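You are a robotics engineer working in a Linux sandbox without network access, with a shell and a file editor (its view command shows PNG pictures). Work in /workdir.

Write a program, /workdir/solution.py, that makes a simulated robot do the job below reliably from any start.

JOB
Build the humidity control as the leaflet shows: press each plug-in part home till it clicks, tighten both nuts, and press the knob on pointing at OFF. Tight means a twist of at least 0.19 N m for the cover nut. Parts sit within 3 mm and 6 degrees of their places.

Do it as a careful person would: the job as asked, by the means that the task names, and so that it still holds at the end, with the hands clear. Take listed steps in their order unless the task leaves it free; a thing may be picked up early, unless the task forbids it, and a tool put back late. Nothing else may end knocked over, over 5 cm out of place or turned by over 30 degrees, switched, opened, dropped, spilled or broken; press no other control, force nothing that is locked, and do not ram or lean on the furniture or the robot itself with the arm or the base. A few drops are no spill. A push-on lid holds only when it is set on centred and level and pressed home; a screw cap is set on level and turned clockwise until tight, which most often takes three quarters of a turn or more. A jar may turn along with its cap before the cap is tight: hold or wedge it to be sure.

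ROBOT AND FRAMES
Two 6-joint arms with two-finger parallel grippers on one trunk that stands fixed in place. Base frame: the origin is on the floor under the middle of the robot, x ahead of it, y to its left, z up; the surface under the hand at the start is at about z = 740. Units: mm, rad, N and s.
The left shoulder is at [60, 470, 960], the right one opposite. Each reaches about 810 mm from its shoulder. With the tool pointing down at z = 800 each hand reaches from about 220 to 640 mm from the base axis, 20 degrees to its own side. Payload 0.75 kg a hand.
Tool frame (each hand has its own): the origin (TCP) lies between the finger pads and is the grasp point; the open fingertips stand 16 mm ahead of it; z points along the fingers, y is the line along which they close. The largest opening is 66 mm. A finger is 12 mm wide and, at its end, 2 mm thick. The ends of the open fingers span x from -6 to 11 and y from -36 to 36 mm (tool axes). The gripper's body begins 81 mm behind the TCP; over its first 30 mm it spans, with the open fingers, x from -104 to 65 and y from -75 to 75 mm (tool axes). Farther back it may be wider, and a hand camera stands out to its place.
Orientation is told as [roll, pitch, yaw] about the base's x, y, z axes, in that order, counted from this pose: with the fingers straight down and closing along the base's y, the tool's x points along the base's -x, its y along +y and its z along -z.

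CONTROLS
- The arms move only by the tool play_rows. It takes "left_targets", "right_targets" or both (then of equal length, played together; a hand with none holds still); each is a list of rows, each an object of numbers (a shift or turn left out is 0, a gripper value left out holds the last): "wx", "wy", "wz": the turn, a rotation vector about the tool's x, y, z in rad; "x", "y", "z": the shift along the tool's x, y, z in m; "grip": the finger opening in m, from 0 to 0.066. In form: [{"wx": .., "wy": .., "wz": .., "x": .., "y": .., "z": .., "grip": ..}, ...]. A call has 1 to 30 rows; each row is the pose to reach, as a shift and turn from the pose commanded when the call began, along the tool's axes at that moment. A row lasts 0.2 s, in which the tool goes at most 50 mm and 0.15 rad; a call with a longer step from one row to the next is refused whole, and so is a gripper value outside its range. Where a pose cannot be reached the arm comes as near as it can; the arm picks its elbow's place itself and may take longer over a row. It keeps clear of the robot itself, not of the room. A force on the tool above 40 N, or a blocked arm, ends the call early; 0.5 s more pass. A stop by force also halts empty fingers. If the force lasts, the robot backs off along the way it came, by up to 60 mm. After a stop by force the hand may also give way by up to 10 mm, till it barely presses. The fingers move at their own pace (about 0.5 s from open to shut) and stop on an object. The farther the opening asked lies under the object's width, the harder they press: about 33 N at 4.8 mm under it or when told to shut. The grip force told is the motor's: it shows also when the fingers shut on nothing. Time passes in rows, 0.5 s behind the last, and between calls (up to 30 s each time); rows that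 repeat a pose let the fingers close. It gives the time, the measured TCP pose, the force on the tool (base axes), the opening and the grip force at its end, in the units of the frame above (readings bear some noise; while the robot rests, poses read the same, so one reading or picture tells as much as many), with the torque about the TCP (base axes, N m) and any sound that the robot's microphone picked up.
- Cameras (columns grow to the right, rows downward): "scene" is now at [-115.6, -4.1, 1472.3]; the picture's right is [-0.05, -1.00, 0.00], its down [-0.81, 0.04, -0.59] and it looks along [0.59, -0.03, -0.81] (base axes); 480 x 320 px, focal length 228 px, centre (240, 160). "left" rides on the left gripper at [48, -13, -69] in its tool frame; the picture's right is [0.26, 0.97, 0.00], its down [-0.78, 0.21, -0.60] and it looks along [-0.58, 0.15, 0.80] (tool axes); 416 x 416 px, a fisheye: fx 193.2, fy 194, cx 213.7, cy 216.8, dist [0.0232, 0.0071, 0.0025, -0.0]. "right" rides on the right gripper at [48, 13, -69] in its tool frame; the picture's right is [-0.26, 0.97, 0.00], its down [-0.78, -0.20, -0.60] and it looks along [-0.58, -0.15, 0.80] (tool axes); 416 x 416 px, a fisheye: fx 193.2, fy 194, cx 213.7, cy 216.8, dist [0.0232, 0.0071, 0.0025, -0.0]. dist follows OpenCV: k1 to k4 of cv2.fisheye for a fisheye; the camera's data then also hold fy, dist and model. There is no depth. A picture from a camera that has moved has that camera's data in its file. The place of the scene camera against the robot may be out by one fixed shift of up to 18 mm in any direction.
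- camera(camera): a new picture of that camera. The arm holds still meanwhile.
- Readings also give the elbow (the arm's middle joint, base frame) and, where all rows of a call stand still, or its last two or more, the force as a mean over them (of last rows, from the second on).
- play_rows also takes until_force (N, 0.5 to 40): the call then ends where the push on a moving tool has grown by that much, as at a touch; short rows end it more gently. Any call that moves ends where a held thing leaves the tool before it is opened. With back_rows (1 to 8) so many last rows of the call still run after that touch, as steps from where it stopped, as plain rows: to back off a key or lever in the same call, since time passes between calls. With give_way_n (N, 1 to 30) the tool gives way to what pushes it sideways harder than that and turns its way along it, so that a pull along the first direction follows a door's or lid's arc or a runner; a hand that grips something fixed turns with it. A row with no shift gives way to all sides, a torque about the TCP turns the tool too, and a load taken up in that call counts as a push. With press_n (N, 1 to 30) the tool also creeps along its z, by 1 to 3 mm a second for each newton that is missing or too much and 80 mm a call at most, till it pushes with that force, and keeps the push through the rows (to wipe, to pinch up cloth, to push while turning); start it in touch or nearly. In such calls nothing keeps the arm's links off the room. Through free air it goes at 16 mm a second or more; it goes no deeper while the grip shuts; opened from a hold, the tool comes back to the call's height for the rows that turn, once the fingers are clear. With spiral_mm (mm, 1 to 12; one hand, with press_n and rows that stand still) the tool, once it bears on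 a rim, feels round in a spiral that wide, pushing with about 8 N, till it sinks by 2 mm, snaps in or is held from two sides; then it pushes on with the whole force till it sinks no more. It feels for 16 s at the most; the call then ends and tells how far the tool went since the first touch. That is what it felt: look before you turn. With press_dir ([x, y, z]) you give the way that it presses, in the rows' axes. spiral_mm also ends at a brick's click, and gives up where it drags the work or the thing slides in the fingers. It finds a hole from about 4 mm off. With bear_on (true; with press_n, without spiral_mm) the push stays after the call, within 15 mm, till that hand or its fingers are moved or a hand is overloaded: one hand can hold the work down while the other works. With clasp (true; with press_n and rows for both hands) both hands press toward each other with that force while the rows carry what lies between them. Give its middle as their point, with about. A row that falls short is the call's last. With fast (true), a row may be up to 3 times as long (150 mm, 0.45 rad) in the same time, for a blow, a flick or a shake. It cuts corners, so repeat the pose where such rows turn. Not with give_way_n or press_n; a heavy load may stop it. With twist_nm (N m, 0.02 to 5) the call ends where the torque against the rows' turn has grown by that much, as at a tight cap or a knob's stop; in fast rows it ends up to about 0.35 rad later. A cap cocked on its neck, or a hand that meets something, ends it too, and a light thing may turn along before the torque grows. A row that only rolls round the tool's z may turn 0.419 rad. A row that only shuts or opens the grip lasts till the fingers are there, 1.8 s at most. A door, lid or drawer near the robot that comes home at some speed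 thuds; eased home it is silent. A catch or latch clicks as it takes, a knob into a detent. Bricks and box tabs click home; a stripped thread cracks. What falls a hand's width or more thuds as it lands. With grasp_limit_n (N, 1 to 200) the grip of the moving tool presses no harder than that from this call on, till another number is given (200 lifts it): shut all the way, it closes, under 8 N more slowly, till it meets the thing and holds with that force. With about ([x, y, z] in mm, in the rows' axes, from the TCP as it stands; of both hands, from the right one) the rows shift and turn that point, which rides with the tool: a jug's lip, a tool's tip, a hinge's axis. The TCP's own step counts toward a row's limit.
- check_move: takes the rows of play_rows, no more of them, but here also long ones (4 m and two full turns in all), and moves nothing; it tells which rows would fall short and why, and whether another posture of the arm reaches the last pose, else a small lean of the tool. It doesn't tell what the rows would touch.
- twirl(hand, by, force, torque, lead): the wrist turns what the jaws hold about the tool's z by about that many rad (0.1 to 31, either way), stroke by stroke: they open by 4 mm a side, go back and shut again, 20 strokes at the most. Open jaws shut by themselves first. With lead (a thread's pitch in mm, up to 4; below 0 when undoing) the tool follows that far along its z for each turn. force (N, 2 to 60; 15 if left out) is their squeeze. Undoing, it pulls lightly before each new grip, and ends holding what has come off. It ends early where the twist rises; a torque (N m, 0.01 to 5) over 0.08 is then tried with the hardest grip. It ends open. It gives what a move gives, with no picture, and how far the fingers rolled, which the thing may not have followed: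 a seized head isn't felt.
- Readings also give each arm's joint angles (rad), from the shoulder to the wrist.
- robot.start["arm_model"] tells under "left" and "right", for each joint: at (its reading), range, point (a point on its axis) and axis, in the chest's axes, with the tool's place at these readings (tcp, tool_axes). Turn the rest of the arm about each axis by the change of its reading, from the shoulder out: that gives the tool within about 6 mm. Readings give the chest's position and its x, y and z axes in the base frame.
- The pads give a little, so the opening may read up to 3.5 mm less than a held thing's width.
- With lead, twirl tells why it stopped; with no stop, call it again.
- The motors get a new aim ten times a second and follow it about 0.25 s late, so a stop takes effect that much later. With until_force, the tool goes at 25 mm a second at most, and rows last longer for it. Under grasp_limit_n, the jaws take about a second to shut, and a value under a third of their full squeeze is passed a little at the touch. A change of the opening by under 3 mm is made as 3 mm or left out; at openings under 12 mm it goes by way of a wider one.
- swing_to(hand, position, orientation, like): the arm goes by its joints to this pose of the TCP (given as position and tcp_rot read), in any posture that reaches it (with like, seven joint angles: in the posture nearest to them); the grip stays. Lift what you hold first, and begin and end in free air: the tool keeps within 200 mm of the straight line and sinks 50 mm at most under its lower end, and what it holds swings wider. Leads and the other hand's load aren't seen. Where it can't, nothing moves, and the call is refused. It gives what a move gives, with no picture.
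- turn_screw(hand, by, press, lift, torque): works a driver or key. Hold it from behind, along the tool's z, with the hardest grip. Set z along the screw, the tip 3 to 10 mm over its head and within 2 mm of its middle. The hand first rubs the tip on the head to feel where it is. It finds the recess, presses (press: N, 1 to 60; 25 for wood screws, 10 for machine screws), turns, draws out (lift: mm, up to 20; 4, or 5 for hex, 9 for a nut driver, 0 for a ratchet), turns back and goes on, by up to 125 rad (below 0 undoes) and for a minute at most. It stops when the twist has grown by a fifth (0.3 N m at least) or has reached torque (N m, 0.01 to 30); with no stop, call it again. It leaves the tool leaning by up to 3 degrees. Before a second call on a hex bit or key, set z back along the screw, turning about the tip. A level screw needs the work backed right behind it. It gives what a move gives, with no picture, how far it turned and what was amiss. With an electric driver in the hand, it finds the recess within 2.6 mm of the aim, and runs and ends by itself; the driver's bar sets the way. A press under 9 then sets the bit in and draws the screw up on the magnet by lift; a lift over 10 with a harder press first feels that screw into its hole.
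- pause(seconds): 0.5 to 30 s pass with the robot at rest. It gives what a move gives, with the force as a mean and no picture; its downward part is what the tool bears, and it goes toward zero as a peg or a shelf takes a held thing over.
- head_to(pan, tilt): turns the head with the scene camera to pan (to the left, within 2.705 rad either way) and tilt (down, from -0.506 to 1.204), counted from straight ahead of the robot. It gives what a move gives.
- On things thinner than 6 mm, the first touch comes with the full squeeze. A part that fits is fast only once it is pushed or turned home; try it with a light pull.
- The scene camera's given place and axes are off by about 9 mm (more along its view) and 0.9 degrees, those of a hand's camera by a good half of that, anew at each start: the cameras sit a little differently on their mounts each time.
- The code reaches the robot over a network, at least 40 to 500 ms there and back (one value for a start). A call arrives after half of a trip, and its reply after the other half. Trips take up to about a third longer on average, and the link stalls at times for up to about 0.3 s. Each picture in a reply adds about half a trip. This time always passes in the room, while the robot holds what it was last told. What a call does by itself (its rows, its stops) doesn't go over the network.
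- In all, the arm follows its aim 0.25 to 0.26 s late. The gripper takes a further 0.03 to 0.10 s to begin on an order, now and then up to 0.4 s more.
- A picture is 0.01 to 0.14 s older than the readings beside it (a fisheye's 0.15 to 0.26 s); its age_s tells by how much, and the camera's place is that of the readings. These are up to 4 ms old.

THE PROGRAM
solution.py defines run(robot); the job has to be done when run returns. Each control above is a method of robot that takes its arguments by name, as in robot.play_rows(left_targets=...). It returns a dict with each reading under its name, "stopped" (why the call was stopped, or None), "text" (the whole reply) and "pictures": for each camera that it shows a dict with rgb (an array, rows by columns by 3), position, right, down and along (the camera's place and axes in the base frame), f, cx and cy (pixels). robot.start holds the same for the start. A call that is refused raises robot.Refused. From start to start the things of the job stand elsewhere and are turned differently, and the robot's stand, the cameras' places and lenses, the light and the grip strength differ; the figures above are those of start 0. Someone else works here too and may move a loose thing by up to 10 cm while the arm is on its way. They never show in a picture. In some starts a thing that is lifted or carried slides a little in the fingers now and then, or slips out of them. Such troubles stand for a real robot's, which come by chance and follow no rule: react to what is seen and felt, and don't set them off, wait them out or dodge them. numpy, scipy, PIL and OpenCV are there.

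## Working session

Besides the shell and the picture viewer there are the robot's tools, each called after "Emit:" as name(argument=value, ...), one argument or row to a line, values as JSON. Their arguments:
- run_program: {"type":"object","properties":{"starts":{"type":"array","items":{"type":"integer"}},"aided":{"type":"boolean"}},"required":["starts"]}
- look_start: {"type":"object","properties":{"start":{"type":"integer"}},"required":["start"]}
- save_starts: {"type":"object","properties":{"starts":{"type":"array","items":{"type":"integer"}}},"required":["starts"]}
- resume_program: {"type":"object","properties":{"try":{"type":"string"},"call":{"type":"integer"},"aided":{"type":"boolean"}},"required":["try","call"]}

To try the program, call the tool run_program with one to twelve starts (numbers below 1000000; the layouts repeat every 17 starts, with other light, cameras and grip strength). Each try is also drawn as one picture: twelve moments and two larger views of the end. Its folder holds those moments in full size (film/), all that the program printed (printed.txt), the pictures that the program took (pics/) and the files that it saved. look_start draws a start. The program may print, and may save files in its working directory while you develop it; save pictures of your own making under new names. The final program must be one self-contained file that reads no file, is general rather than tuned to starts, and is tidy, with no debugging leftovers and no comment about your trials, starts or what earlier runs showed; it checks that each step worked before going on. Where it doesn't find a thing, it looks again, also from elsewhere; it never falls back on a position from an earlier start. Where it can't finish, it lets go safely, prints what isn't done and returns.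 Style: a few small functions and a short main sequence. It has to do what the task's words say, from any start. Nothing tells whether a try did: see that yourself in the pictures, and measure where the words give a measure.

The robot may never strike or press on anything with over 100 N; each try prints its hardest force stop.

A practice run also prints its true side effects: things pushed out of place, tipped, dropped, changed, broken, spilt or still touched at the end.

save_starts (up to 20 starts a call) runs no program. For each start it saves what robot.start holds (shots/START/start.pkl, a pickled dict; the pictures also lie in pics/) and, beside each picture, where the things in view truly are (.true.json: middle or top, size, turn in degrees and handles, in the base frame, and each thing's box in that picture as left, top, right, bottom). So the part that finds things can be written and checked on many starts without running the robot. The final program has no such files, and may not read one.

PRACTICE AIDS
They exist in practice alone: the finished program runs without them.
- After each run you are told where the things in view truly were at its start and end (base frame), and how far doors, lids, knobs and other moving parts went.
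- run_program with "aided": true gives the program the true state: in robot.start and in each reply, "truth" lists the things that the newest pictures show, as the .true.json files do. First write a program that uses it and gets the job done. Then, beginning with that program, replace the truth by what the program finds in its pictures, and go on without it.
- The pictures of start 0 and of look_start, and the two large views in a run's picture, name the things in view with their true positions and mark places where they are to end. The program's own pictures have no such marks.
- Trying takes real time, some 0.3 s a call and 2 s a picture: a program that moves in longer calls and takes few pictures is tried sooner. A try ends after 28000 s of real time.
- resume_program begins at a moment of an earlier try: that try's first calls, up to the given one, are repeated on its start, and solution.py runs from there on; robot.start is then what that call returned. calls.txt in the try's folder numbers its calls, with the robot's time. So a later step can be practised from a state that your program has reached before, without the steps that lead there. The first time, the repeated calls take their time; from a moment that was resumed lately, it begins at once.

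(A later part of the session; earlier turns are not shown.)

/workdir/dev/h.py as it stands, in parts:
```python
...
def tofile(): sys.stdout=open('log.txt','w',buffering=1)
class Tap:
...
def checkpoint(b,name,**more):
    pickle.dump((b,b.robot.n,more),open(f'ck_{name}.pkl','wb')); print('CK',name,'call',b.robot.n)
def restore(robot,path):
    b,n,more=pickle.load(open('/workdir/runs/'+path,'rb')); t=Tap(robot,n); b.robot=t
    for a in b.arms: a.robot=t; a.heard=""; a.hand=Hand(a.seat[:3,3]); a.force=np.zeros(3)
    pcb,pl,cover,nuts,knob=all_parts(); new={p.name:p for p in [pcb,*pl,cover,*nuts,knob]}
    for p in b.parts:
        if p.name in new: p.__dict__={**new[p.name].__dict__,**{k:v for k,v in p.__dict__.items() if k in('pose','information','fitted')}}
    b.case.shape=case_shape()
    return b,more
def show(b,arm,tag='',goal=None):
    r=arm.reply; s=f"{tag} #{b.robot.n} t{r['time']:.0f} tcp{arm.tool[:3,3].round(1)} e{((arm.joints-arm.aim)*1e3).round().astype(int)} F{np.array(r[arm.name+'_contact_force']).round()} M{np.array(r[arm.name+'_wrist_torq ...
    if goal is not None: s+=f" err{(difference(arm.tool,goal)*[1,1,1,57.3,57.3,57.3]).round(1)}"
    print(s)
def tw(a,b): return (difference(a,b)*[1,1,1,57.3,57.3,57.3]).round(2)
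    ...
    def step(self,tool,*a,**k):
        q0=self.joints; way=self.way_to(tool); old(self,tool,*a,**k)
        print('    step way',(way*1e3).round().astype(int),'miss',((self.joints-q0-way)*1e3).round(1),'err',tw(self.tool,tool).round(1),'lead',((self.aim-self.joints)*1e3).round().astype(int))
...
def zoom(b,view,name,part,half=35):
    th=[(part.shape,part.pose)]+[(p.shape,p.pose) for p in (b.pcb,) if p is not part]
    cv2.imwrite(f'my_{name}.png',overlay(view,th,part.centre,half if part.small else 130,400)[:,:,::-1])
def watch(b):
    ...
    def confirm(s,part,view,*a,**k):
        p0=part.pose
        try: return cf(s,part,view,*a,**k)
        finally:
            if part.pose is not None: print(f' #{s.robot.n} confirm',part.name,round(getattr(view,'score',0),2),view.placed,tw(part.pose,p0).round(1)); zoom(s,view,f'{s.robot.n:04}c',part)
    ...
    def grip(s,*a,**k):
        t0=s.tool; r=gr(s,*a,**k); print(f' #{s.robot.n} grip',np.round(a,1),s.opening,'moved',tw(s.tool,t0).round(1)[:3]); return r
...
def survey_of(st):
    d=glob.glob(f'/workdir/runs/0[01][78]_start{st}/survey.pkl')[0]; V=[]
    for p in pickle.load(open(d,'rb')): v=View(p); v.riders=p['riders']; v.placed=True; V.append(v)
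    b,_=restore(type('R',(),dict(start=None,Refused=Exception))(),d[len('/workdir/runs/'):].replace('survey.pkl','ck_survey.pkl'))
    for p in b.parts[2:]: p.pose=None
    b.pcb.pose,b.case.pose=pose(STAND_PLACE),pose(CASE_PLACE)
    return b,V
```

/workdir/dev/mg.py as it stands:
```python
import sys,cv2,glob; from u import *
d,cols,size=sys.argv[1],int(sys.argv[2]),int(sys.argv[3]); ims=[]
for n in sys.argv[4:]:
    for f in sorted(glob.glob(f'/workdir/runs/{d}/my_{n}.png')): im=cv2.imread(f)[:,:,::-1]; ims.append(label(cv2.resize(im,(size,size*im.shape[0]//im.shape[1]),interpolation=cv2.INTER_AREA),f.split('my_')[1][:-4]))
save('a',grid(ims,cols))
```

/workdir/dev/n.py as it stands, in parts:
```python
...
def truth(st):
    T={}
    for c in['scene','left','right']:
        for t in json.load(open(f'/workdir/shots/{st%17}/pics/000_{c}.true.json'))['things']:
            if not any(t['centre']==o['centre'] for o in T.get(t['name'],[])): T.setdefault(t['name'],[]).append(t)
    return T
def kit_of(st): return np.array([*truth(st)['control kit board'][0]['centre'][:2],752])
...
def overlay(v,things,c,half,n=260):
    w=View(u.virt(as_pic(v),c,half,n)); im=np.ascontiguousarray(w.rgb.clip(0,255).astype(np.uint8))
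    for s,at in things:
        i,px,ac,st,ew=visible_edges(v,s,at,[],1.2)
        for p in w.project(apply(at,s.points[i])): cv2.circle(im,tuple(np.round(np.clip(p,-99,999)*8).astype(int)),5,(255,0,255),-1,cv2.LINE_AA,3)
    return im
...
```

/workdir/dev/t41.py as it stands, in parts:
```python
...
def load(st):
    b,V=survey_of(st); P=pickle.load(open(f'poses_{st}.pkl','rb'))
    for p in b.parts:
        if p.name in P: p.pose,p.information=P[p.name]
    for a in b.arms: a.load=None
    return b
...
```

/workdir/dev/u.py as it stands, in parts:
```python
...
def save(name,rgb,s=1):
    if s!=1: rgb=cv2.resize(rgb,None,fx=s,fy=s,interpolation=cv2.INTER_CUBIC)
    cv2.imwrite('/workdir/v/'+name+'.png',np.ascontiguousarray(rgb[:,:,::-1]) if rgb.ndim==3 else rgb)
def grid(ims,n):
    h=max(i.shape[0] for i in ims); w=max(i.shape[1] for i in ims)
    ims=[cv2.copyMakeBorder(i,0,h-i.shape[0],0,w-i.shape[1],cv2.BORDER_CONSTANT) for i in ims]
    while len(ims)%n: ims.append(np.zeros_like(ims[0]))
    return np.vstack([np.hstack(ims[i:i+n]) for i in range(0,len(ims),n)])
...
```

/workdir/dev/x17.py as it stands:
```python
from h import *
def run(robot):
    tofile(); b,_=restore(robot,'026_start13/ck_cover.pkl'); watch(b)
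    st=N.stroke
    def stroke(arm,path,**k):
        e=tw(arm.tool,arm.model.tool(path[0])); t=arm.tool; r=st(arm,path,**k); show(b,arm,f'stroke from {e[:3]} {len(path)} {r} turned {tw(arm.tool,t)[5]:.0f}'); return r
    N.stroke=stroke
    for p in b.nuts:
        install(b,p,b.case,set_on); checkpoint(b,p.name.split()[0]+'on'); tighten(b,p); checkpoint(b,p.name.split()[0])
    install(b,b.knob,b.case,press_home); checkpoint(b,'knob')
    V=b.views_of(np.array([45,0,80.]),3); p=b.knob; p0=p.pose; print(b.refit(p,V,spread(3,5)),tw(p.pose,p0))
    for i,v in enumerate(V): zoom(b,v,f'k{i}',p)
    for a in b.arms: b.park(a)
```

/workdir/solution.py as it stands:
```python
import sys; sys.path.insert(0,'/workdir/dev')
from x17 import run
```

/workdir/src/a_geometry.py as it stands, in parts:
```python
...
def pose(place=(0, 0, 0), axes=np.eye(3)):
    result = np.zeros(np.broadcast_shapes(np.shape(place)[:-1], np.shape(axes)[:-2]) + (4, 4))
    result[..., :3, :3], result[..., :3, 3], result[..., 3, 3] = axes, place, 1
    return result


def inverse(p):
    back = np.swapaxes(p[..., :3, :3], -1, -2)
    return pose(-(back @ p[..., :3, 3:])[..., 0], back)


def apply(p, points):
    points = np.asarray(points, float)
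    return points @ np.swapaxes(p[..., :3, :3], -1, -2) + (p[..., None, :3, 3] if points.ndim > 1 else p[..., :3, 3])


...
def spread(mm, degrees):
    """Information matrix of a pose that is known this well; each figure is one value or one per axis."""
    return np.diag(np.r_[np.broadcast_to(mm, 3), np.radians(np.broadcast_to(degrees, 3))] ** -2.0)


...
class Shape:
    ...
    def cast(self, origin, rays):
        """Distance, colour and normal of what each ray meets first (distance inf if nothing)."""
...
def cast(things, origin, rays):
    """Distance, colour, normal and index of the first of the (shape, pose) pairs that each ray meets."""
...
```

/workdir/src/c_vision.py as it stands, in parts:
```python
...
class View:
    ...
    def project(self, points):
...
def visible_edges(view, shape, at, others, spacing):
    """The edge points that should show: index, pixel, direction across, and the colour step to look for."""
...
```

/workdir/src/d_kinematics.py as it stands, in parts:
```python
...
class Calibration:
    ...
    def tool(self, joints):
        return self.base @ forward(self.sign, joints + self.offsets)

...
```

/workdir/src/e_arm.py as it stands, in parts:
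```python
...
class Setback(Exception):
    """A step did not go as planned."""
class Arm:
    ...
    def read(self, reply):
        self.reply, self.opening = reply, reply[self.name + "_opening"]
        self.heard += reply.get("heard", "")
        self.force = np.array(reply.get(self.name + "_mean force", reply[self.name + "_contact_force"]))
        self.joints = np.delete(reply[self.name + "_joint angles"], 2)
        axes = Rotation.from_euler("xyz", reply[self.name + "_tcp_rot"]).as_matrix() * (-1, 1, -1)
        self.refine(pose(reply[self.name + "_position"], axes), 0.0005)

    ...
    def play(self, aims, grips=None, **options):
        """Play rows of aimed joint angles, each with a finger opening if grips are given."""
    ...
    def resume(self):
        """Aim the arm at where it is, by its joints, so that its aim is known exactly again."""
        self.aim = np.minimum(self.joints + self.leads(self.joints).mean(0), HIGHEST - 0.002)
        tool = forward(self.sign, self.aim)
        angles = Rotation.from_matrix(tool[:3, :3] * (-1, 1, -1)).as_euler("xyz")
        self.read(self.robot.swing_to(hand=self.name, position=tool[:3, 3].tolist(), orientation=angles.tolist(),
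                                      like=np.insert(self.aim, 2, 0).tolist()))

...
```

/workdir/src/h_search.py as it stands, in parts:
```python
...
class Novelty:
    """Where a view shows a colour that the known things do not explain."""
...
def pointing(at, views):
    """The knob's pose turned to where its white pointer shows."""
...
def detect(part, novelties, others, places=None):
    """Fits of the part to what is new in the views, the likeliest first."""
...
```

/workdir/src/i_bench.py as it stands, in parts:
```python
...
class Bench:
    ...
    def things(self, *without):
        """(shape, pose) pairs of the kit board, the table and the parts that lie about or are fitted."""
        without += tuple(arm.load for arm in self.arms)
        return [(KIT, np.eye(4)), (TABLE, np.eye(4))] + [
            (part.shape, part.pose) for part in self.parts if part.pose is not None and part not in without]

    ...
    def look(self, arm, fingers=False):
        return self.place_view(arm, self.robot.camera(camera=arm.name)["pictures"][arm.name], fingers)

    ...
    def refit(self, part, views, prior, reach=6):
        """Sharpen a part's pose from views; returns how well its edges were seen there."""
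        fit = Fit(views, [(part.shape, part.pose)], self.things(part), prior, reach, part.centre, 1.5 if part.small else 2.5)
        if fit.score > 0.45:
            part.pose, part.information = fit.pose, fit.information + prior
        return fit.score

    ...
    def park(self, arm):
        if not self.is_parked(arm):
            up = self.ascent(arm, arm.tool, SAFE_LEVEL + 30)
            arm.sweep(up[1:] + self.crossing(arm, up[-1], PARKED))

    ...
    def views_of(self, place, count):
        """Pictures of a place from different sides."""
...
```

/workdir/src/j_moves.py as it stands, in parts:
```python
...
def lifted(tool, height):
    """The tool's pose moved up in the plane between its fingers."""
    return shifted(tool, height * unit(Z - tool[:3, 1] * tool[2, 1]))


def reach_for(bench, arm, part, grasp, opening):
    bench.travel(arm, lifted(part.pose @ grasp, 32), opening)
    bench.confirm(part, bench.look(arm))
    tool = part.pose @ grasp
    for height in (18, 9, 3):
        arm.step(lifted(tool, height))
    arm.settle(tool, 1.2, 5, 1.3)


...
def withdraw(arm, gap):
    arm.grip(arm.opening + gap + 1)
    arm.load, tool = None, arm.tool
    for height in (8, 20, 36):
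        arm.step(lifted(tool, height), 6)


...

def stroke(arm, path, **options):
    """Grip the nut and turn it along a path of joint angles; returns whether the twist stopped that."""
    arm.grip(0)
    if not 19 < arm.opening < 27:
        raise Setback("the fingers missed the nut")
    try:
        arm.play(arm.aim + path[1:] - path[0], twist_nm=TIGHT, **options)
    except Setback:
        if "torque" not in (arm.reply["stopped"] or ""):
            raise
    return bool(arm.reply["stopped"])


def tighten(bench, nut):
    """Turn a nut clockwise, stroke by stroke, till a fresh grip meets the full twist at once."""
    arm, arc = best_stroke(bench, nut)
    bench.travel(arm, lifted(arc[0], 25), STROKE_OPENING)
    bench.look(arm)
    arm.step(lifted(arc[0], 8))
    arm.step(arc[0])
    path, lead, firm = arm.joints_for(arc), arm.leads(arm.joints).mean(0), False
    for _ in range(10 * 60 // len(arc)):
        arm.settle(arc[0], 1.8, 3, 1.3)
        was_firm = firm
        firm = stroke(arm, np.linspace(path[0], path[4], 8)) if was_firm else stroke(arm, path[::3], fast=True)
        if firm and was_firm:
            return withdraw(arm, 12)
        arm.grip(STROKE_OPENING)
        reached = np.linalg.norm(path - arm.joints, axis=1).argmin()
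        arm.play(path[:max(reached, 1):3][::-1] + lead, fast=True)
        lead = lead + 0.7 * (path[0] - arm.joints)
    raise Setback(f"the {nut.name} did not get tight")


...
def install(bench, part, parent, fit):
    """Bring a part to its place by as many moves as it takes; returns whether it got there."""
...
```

```bash
cd /workdir; python - <<'E'
import re
def sub(f,a,b,n=1):
    s=open(f).read(); assert s.count(a)>=1,(f,a); open(f,'w').write(s.replace(a,b) if n==0 else s.replace(a,b,n))
J='src/j_moves.py'
sub(J,'''def stroke(arm, path, **options):
    """Grip the nut and turn it along a path of joint angles; returns whether the twist stopped that."""
    arm.grip(0)
    if not 19 < arm.opening < 27:
        raise Setback("the fingers missed the nut")
    try:
        arm.play(arm.aim + path[1:] - path[0], twist_nm=TIGHT, **options)
    except Setback:
        if "torque" not in (arm.reply["stopped"] or ""):
            raise
    return bool(arm.reply["stopped"])
''','''def stroke(arm, path, **options):
    """Grip the nut, turn it along a path of joint angles and let go; returns whether it met the full twist."""
    arm.grip(0)
    if not 19 < arm.opening < 27:
        raise Setback("the fingers missed the nut")
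    with contextlib.suppress(Setback):
        arm.play(arm.aim + path[1:] - path[0], twist_nm=TIGHT, **options)
    stopped, twist = arm.reply["stopped"], arm.reply[arm.name + "_wrist_torque"][2]
    arm.grip(STROKE_OPENING)
    if stopped:
        arm.resume()
    return "torque" in (stopped or "") or twist > TIGHT
''')
sub(J,'''    bench.look(arm)
    arm.step(lifted(arc[0], 8))''','''    bench.confirm(nut, bench.look(arm))
    arm.step(lifted(arc[0], 8))''')
sub(J,'''            return withdraw(arm, 12)
        arm.grip(STROKE_OPENING)
''','''            return withdraw(arm, 2)
''')
E
cat > dev/x18.py <<'E'
from h import *
def run(robot):
    tofile(); b,_=restore(robot,'032_start13/ck_righton.pkl'); watch(b)
    st=N.stroke
    def stroke(arm,path,**k):
        e=tw(arm.tool,arm.model.tool(path[0])); t=arm.tool; r=st(arm,path,**k); show(b,arm,f'stroke from {e[:3]} {len(path)} {r} turned {tw(arm.tool,t)[5]:.0f}'); return r
    N.stroke=stroke
    tighten(b,b.nuts[1]); checkpoint(b,'right')
    install(b,b.knob,b.case,press_home); checkpoint(b,'knob')
    V=b.views_of(np.array([45,0,80.]),3); p=b.knob; p0=p.pose; print(b.refit(p,V,spread(3,5)),tw(p.pose,p0),tw(pointing(p.pose,V),p0))
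    for i,v in enumerate(V): zoom(b,v,f'k{i}',p)
    for a in b.arms: b.park(a)
E
sed -i 's/from x[0-9]* import/from x18 import/' solution.py
```

```text
(no output)
```

Emit:
resume_program(
  try="032_start13",
  call=694,
)

```text
start 13: the program ran to its end; ended at 1411 s after 143 calls; force stops 0; side effects: none; picture: runs/033_start13/film.png
truly, at the start (base frame, mm): circuit board middle [540.0, 295.0, 796.0], turned -90.0 degrees; control cover middle [547.0, -241.0, 783.0], turned 93.0 degrees; plug-in relay middle [296.0, 361.0, 756.0], turned -180.0 degrees; plug-in relay middle [325.0, 274.0, 763.0], turned 114.0 degrees; purple fuse middle [405.0, 180.0, 756.0], turned -110.0 degrees; red fuse middle [340.0, 121.0, 756.0], turned 169.0 degrees; humidity sensor middle [382.0, 61.0, 759.0], turned -163.0 degrees; green terminal plug middle [300.0, -150.0, 754.0], turned -65.0 degrees; orange terminal plug middle [324.0, -16.0, 758.0], turned -48.0 degrees; blue terminal plug middle [348.0, -242.0, 758.0], turned 19.0 degrees; grey terminal plug middle [312.0, -82.0, 758.0], turned 128.0 degrees; cover nut middle [413.0, -313.0, 758.0], turned 94.0 degrees; cover nut middle [327.0, -310.0, 758.0], turned 58.0 degrees; control knob middle [388.0, 12.0, 762.0], turned -21.0 degrees; control kit board middle [470.0, 40.0, 750.0], turned -90.0 degrees; control case middle [515.0, 40.0, 787.0], turned -90.0 degrees
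truly, at the end (base frame, mm): control cover middle [515.0, 40.0, 791.0], turned -90.0 degrees; cover nut middle [515.0, 126.0, 817.0], turned 26.0 degrees; cover nut middle [516.0, -46.0, 817.0], turned -160.0 degrees; control knob middle [515.0, 40.0, 834.0], turned -92.0 degrees
```

```bash
cd /workdir/dev; grep -v "settled\|grip" ../runs/033_start13/log.txt | cut -c1-200 | tail -26; python mg.py 033_start13 4 330 'k*' '08*'
```

```text
stroke from [-0.74  1.54  3.86] 8 False turned -126 #744 t1243 tcp[ 42.4 -83.2  82.4] e[-1  6 16  8 -6 -3] F[-1. -1.  1.] M[ 0.    0.08 -0.01] op37.2
stroke from [-0.45  1.54  3.78] 8 False turned -126 #748 t1250 tcp[ 42.7 -83.7  81.8] e[-1 10 10  9 -1 -2] F[1. 2. 1.] M[0.06 0.01 0.01] op37.2
stroke from [-0.61  2.28  3.8 ] 8 False turned -127 #752 t1256 tcp[ 42.3 -84.9  81.5] e[-2  6 18  9 -3  0] F[-6. -6. -0.] M[ 0.15 -0.1   0.05] op37.2
stroke from [-0.3   0.18  3.39] 8 False turned -126 #756 t1262 tcp[ 43.1 -85.7  81.6] e[-3  7 16  8 -3 -5] F[-6. -9.  0.] M[ 0.09 -0.11  0.04] op37.2
stroke from [-0.41  0.38  3.92] 8 False turned -126 #760 t1269 tcp[ 42.9 -83.3  81.8] e[ 0 11  7  6 -1  1] F[-0. -1.  1.] M[0.08 0.   0.02] op37.2
stroke from [-0.37  1.13  2.98] 8 False turned -126 #764 t1276 tcp[ 41.7 -82.3  81.5] e[ 1  9 12  7 -3 -2] F[2. 2. 1.] M[-0.02  0.09 -0.03] op37.2
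   #767 row 7 (right hand): the torque grew by the amount asked {} None
stroke from [-0.33  0.98  3.16] 8 True turned -104 #769 t1283 tcp[ 43.1 -84.7  80. ] e[ 1 20  7  1  3  1] F[4. 4. 1.] M[-0.12  0.13 -0.03] op37.2
   #772 row 7 (right hand): the torque grew by the amount asked {} None
stroke from [ 0.23 -0.26  3.41] 8 True turned -17 #774 t1290 tcp[ 45.  -86.7  81.6] e[ 0 21  7 -7  3  2] F[ 0. -1. -1.] M[0.   0.12 0.06] op37.2
CK right call 778
#778 PLAN knob left [-82. -28.  10.] tilts 20.0 20.0 pinch [ 0. -0. 11.] [-1.  -0.3 -0. ] cam up 0.3 o 40 True
 #783 confirm knob 0.84 True [ 0.5 -0.4 -0.1 -0.2  0.2  0.8]
 #795 hold [0.3  0.75] True [ 4.7  0.1  0.8 -0.2 -2.   0.2] drift [-0.6 -0.2 -0.2  0.   0.  -0.1]
#795 PLAN knob left held tilts 19.0 22.0 pinch [-1.  6.  8.] [-1.  -0.3 -0. ] cam up 0.4 o 39 True
 #800 hold [0.8  0.79] True [ 0.2 -0.1 -0.2  0.2  0.4 -0.4] drift [ 0.1 -0.4  1.8 -0.  -0.2  0.2]
 #804 hold [0.84 0.82] True [-0.1  0.1 -0.1 -0.4 -0.3 -0.3] drift [-1.6  0.4 -3.6  0.2  0.  -0.2]
 #814 push 4 [1. 0. 6.] went [ 0.7 -0.4 -0.2 -0.3 -0.   0.2] at [49.4 -0.8 80.1] j4 [0.01 0.01]
   #815 row 3 (left hand): it sank and bears again, or is held from two sides {'the left went': [-5.1, 1.1, -11.6]} [1.38, -0.27, 8.46]
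 #816 seek (4,) {} went [ -5.4   1.4 -11.5  -0.8  -0.4  -0.3] load at [44.   0.3 68.8]
 #817 push 16 [ 1. -1. 15.] went [-0.2  0.2 -1.1  0.1  0.  -0.1] at [43.8  0.5 67.7] j4 [-0.01  0.01]
 #818 push 27 [ 5. -4. 25.] went [-0.2 -0.  -0.4  0.   0.   0.1] at [43.7  0.5 67.3] j4 [-0.02  0.02]
   #819  {'heard': 'snap'} [1.58, -2.44, 30.44]
 #819 push 36 [ 2. -2. 30.] went [-0.5  2.  -4.7  0.6  0.3 -0. ] at [43.1  2.7 62.5] j4 [-0.02  0.03]
CK knob call 824
0.7898762560979012 [-0.56  0.25  0.36  0.65 -1.26 -3.18] [-0.56  0.25  0.36  0.65 -1.26 -3.18]
```

View /workdir/runs/033_start13/film.png

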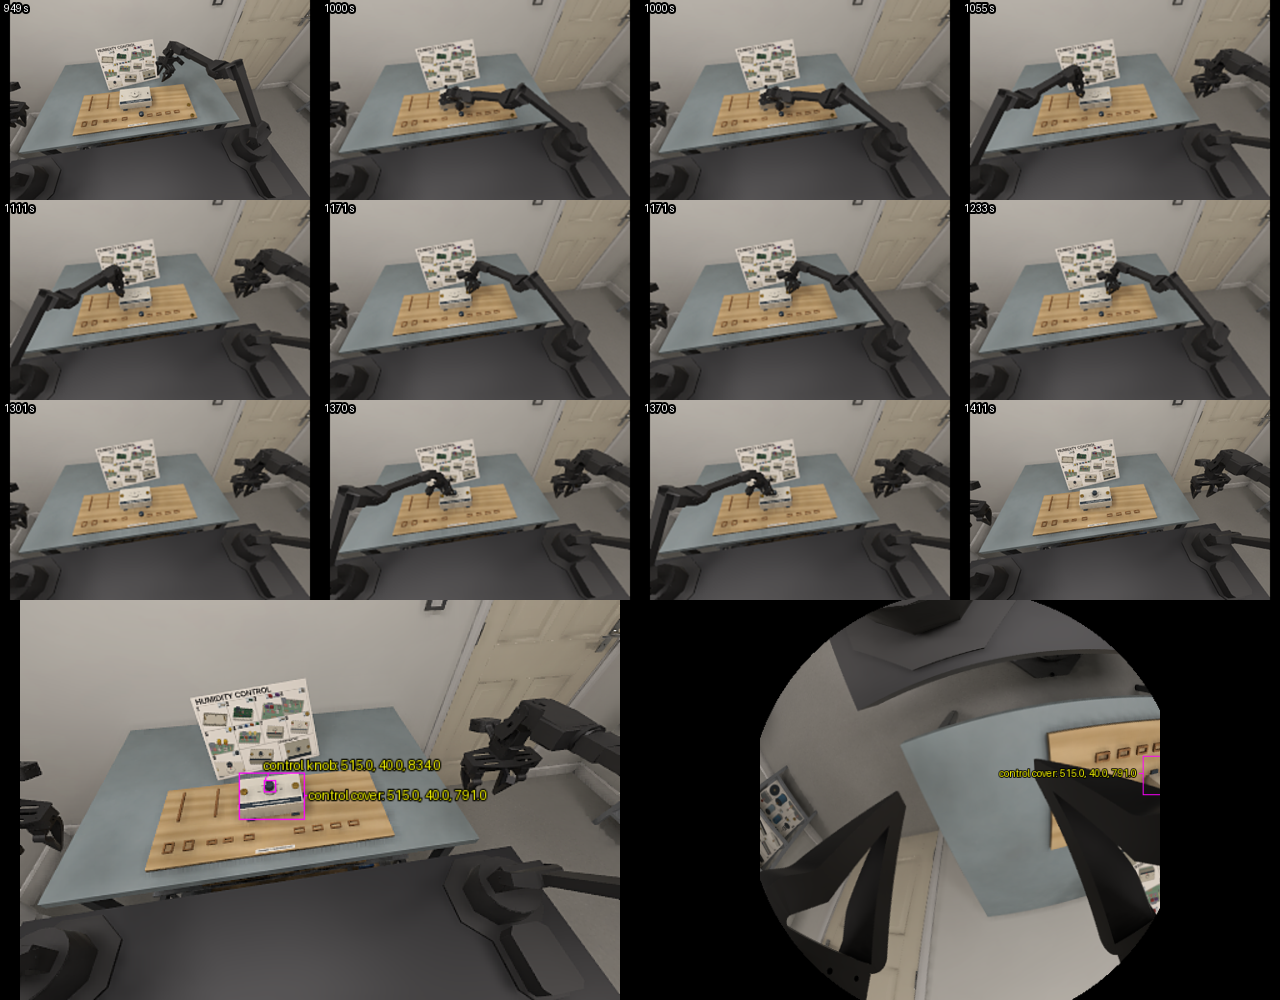

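View /workdir/v/a.png

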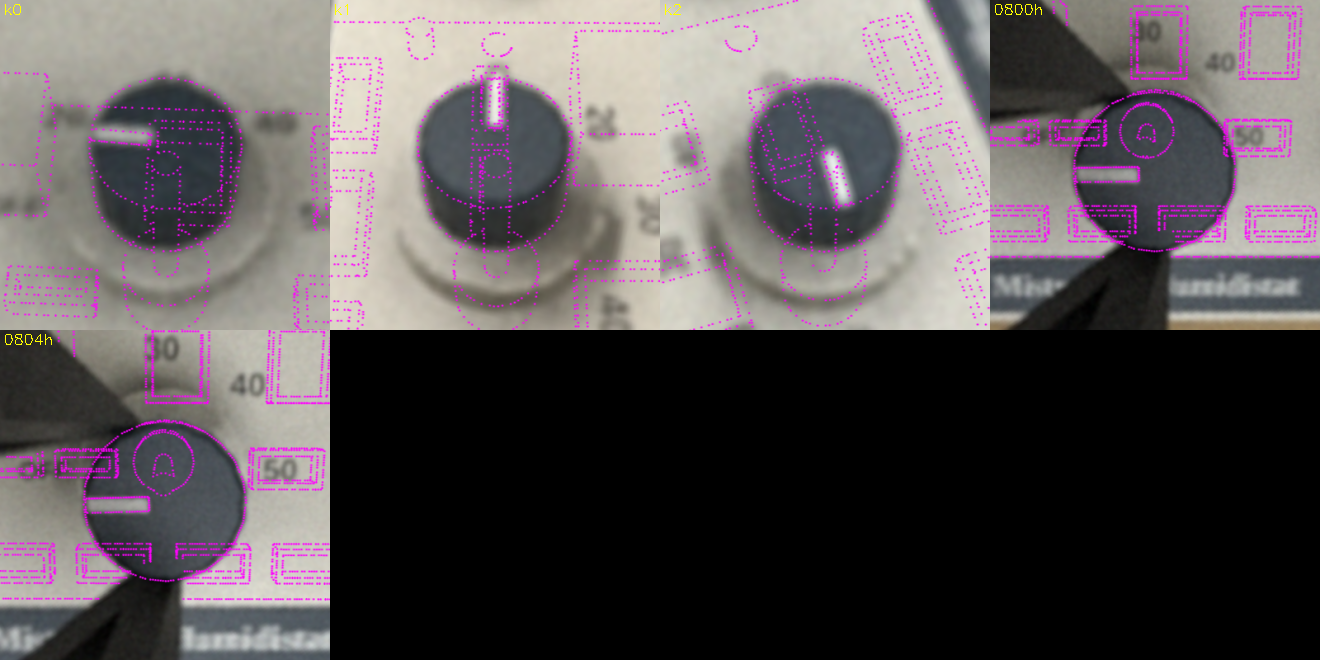

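```bash
cd /workdir/dev; export OMP_NUM_THREADS=1 OPENBLAS_NUM_THREADS=1; cat > t51.py <<'E'
from h import *
for st in range(17):
    P=pickle.load(open(f'poses_{st}.pkl','rb')); T=truth(st); s=f'{st}: '
    for n,tn in (('left nut','cover nut'),('right nut','cover nut'),('knob','control knob'),('cover','control cover')):
        p=P[n][0]; c=p[:3,3]+kit_of(st)
        if not T.get(tn): s+=f'{n} ? {np.degrees(np.arccos(p[2,2])):.0f}; '; continue
        t=min(T[tn],key=lambda t:np.linalg.norm(np.array(t['centre'])[:2]-c[:2]))
        s+=f"{n} {t['tilt']}/{np.degrees(np.arccos(np.clip(p[2,2],-1,1))):.0f}; "
    print(s)
E
python t51.py; ls -la poses_0.pkl
```

```text
0: left nut 180/0; right nut 0/0; knob 0/0; cover 5/4; 
1: left nut 0/0; right nut 0/0; knob 0/0; cover 5/5; 
2: left nut 0/0; right nut 0/0; knob 0/0; cover 0/0; 
3: left nut 0/0; right nut 33/32; knob 0/0; cover 0/0; 
4: left nut 0/0; right nut 0/0; knob 0/0; cover 0/0; 
5: left nut 0/0; right nut 0/0; knob 0/0; cover 5/5; 
6: left nut 0/0; right nut 0/0; knob 0/0; cover 0/0; 
7: left nut 0/0; right nut 0/0; knob 0/0; cover 0/0; 
8: left nut 0/0; right nut 90/90; knob 0/0; cover 0/0; 
9: left nut 0/0; right nut 0/0; knob 0/0; cover 0/0; 
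10: left nut 0/0; right nut 0/0; knob 0/0; cover 0/0; 
11: left nut 0/0; right nut 0/0; knob 0/0; cover 0/0; 
12: left nut 0/0; right nut 0/0; knob 0/0; cover 0/0; 
13: left nut 0/0; right nut 0/0; knob 0/0; cover 0/0; 
14: left nut 0/0; right nut 34/33; knob 0/0; cover 0/0; 
15: left nut 0/0; right nut 0/0; knob 0/0; cover 0/0; 
16: left nut 20/16; right nut 0/0; knob 0/0; cover 0/0; 
-rw-r--r-- 1 agent agent 6579 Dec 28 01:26 poses_0.pkl
```

```bash
cd /workdir/dev; export OMP_NUM_THREADS=1 OPENBLAS_NUM_THREADS=1; cat > t52.py <<'E'
from t41 import *
b,V=survey_of(0); P=pickle.load(open('poses_0.pkl','rb'))
for p in b.parts:
    if p.name in P and 'nut' not in p.name: p.pose,p.information=P[p.name]
p=b.nuts[0]; nov=[Novelty(v,b.things(*b.nuts)) for v in V]
F=detect(p,nov,b.things(p))
for f in F: print(apply(f.pose,p.middle).round(1),f.pose[2,2].round(2),round(f.score,2),round(f.outline,2),round(f.merit,2),len(f.views))
c=np.array([276,-300,746.5])-kit_of(0); ims=[]
F=[f for f in F if np.linalg.norm(apply(f.pose,p.middle)-c)<15]
print(c)
for f in F[:2]:
    for v in f.views[:4]: ims.append(overlay(v,[(p.shape,f.pose)],c,28,300))
save('a',grid(ims,4))
E
python t52.py
```

```text
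[-193.5 -340.1   -5.2] -1.0 0.78 0.83 1.24 5
[-193.3 -339.7   -6.1] 1.0 0.74 0.9 1.24 5
[-193.3 -339.7   -6.1] 1.0 0.75 0.87 1.18 5
[-193.4 -339.9   -5.2] -1.0 0.77 0.83 1.18 5
[-193.3 -339.7   -6.1] 1.0 0.74 0.89 1.18 5
[-193.3 -339.7   -6.1] 1.0 0.73 0.89 1.18 5
[ -46.  -358.     6.6] 1.0 0.69 0.82 1.15 5
[ -46.1 -358.     6.7] 1.0 0.69 0.86 1.12 5
[ -46.2 -358.     6.7] 1.0 0.7 0.83 1.12 5
[ -46.1 -358.     9.4] -1.0 0.57 0.81 1.03 5
[ -46.  -357.9    9.3] -1.0 0.57 0.82 0.98 5
[ -46.1 -357.9    9.5] -1.0 0.57 0.79 0.97 5
[-193.  -339.2   -3.6] 0.05 0.41 0.71 0.81 5
[-192.3 -333.8   -0.1] -0.0 0.4 0.54 0.72 5
[ -42.9 -352.8   12.2] 0.0 0.36 0.56 0.69 5
[ -48.2 -358.    12.2] 0.0 0.29 0.64 0.66 5
[-194.  -340.    -5.5]
```

View /workdir/v/a.png

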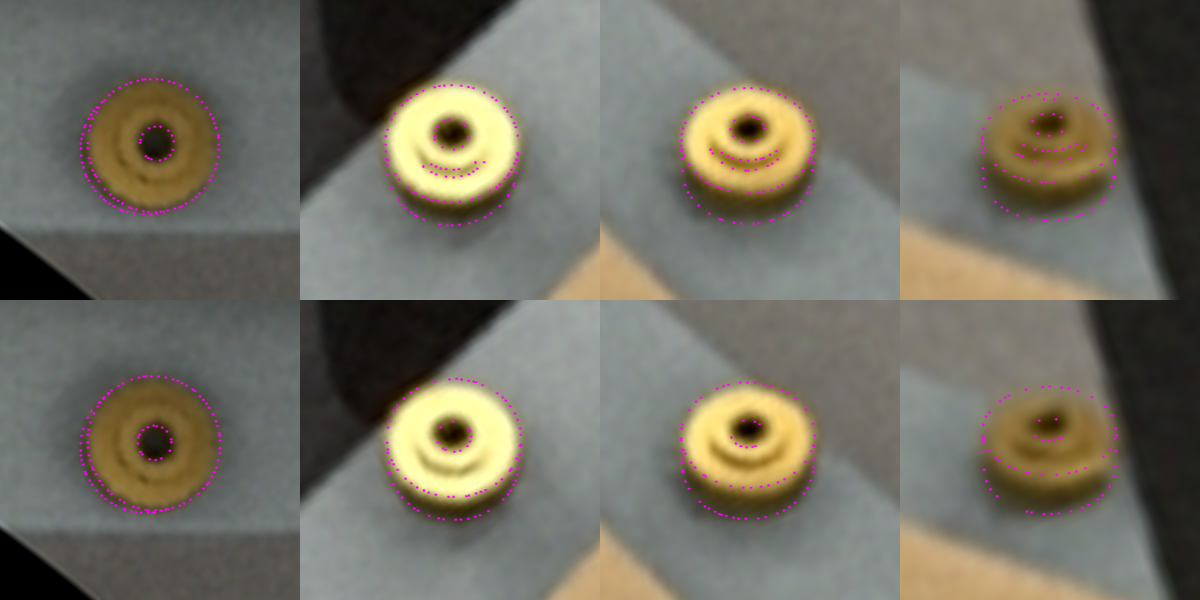

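```bash
cd /workdir/dev; export OMP_NUM_THREADS=1 OPENBLAS_NUM_THREADS=1; cat >> t52.py <<'E'
f=F[0]; v=f.views[1]; s=p.shape
print(s.is_box,s.planes.shape,[ (np.abs(pl[:,:3]).sum(1)>0).sum() for pl in s.planes]); print(s.planes[2].round(3)[:16])
px=v.project(apply(f.pose,[[0,0,0],[2,0,0],[5,0,0]])); print(v.cast([(s,f.pose)],px))
E
python t52.py | tail -32
```

```text
[ -46.1 -358.     6.7] 1.0 0.69 0.86 1.12 5
[ -46.2 -358.     6.7] 1.0 0.7 0.83 1.12 5
[ -46.1 -358.     9.4] -1.0 0.57 0.81 1.03 5
[ -46.  -357.9    9.3] -1.0 0.57 0.82 0.98 5
[ -46.1 -357.9    9.5] -1.0 0.57 0.79 0.97 5
[-193.  -339.2   -3.6] 0.05 0.41 0.71 0.81 5
[-192.3 -333.8   -0.1] -0.0 0.4 0.54 0.72 5
[ -42.9 -352.8   12.2] 0.0 0.36 0.56 0.69 5
[ -48.2 -358.    12.2] 0.0 0.29 0.64 0.66 5
[-194.  -340.    -5.5]
[False False False] (3, 26, 4) [np.int64(26), np.int64(18), np.int64(14)]
[[ -0.97  -0.26   0.    -3.09]
 [ -0.71  -0.71   0.    -3.09]
 [ -0.26  -0.97  -0.    -3.09]
 [  0.26  -0.97   0.    -3.09]
 [  0.     0.    -1.    -0.05]
 [ -0.97   0.26  -0.    -3.09]
 [  0.97   0.26  -0.    -3.09]
 [  0.71   0.71   0.    -3.09]
 [  0.26   0.97   0.    -3.09]
 [  0.97  -0.26   0.    -3.09]
 [  0.71  -0.71   0.    -3.09]
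 [ -0.     0.     1.   -12.75]
 [ -0.71   0.71   0.    -3.09]
 [ -0.26   0.97   0.    -3.09]
 [  0.     0.     0.    -1.  ]
 [  0.     0.     0.    -1.  ]]
(array([259.56, 258.65, 257.37]), array([[ 54.,  52.,  48.],
       [ 54.,  52.,  48.],
       [175., 138.,  58.]]), array([[-0., -0.,  1.],
       [-0., -0.,  1.],
       [-0., -0.,  1.]]), array([0, 0, 0]))
```

```bash
cd /workdir/dev; export OMP_NUM_THREADS=1 OPENBLAS_NUM_THREADS=1; cat >> t52.py <<'E'
at=f.pose; hole=np.flatnonzero((np.hypot(*s.points[:,:2].T)<3.3)&(s.points[:,2]<0)); print(len(hole))
i,*_=visible_edges(v,s,at,[],1.2); print('vis',np.isin(hole,i).sum())
sight=s.points[hole]-apply(inverse(at),v.camera[:3,3]); print(np.sum(sight*s.normal_a[hole],1).round(),np.sum(sight*s.normal_b[hole],1).round(),s.rounded[hole])
px=v.project(apply(at,s.points[hole])); d=v.cast([(s,at)],px); print((d[0]-np.linalg.norm(sight,axis=1)).round(2))
al=v.project(apply(at,s.points[hole]+s.tangents[hole]))-px; print(np.linalg.norm(al,axis=1).round(2),s.rank[hole].round(2))
E
python t52.py | tail -12
```

```text
       [-0., -0.,  1.]]), array([0, 0, 0]))
36
vis 11
[ 108.  108.  108.   60.   60.   60.   -3.   -3.   -3.  -65.  -65.  -65. -227. -227. -227. -227. -227. -227. -227. -227. -227. -227. -227. -227. -227. -227. -227. -227.
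 -227. -227. -227. -227. -227. -227. -227. -227.] [-227. -227. -227. -227. -227. -227. -227. -227. -227. -227. -227. -227. -102. -102. -102.  128.  128.  128. -122. -122. -122.    9.    9.    9. -108. -108. -108.  -54.
  -54.  -54.   71.   71.   71.  115.  115.  115.] [False False False False False False False False False False False False False False False False False False False False False False False False False False False False
 False False False False False False False False]
[-0.    0.06  0.    0.06 -0.    0.06  0.   -0.    0.    0.    0.    0.    0.    0.    0.    0.06 -0.    0.06  0.   -0.    0.    0.    0.06  0.    0.   -0.   -0.    0.
  0.    0.    0.    0.   -0.    0.    0.06  0.06]
[0.43 0.43 0.43 0.4  0.4  0.4  0.38 0.38 0.38 0.39 0.39 0.39 0.43 0.43 0.43 0.44 0.44 0.44 0.45 0.45 0.45 0.38 0.38 0.38 0.43 0.43 0.43 0.4  0.4  0.4  0.39 0.39 0.39
 0.42 0.42 0.42] [0.31 0.93 0.55 0.16 0.77 0.39 0.93 0.55 0.17 0.71 0.33 0.95 0.49 0.1  0.72 0.34 0.96 0.58 0.19 0.81 0.43 0.05 0.67 0.29 0.9  0.52 0.14 0.76 0.38 0.99 0.61 0.23 0.85
 0.47 0.08 0.7 ]
```

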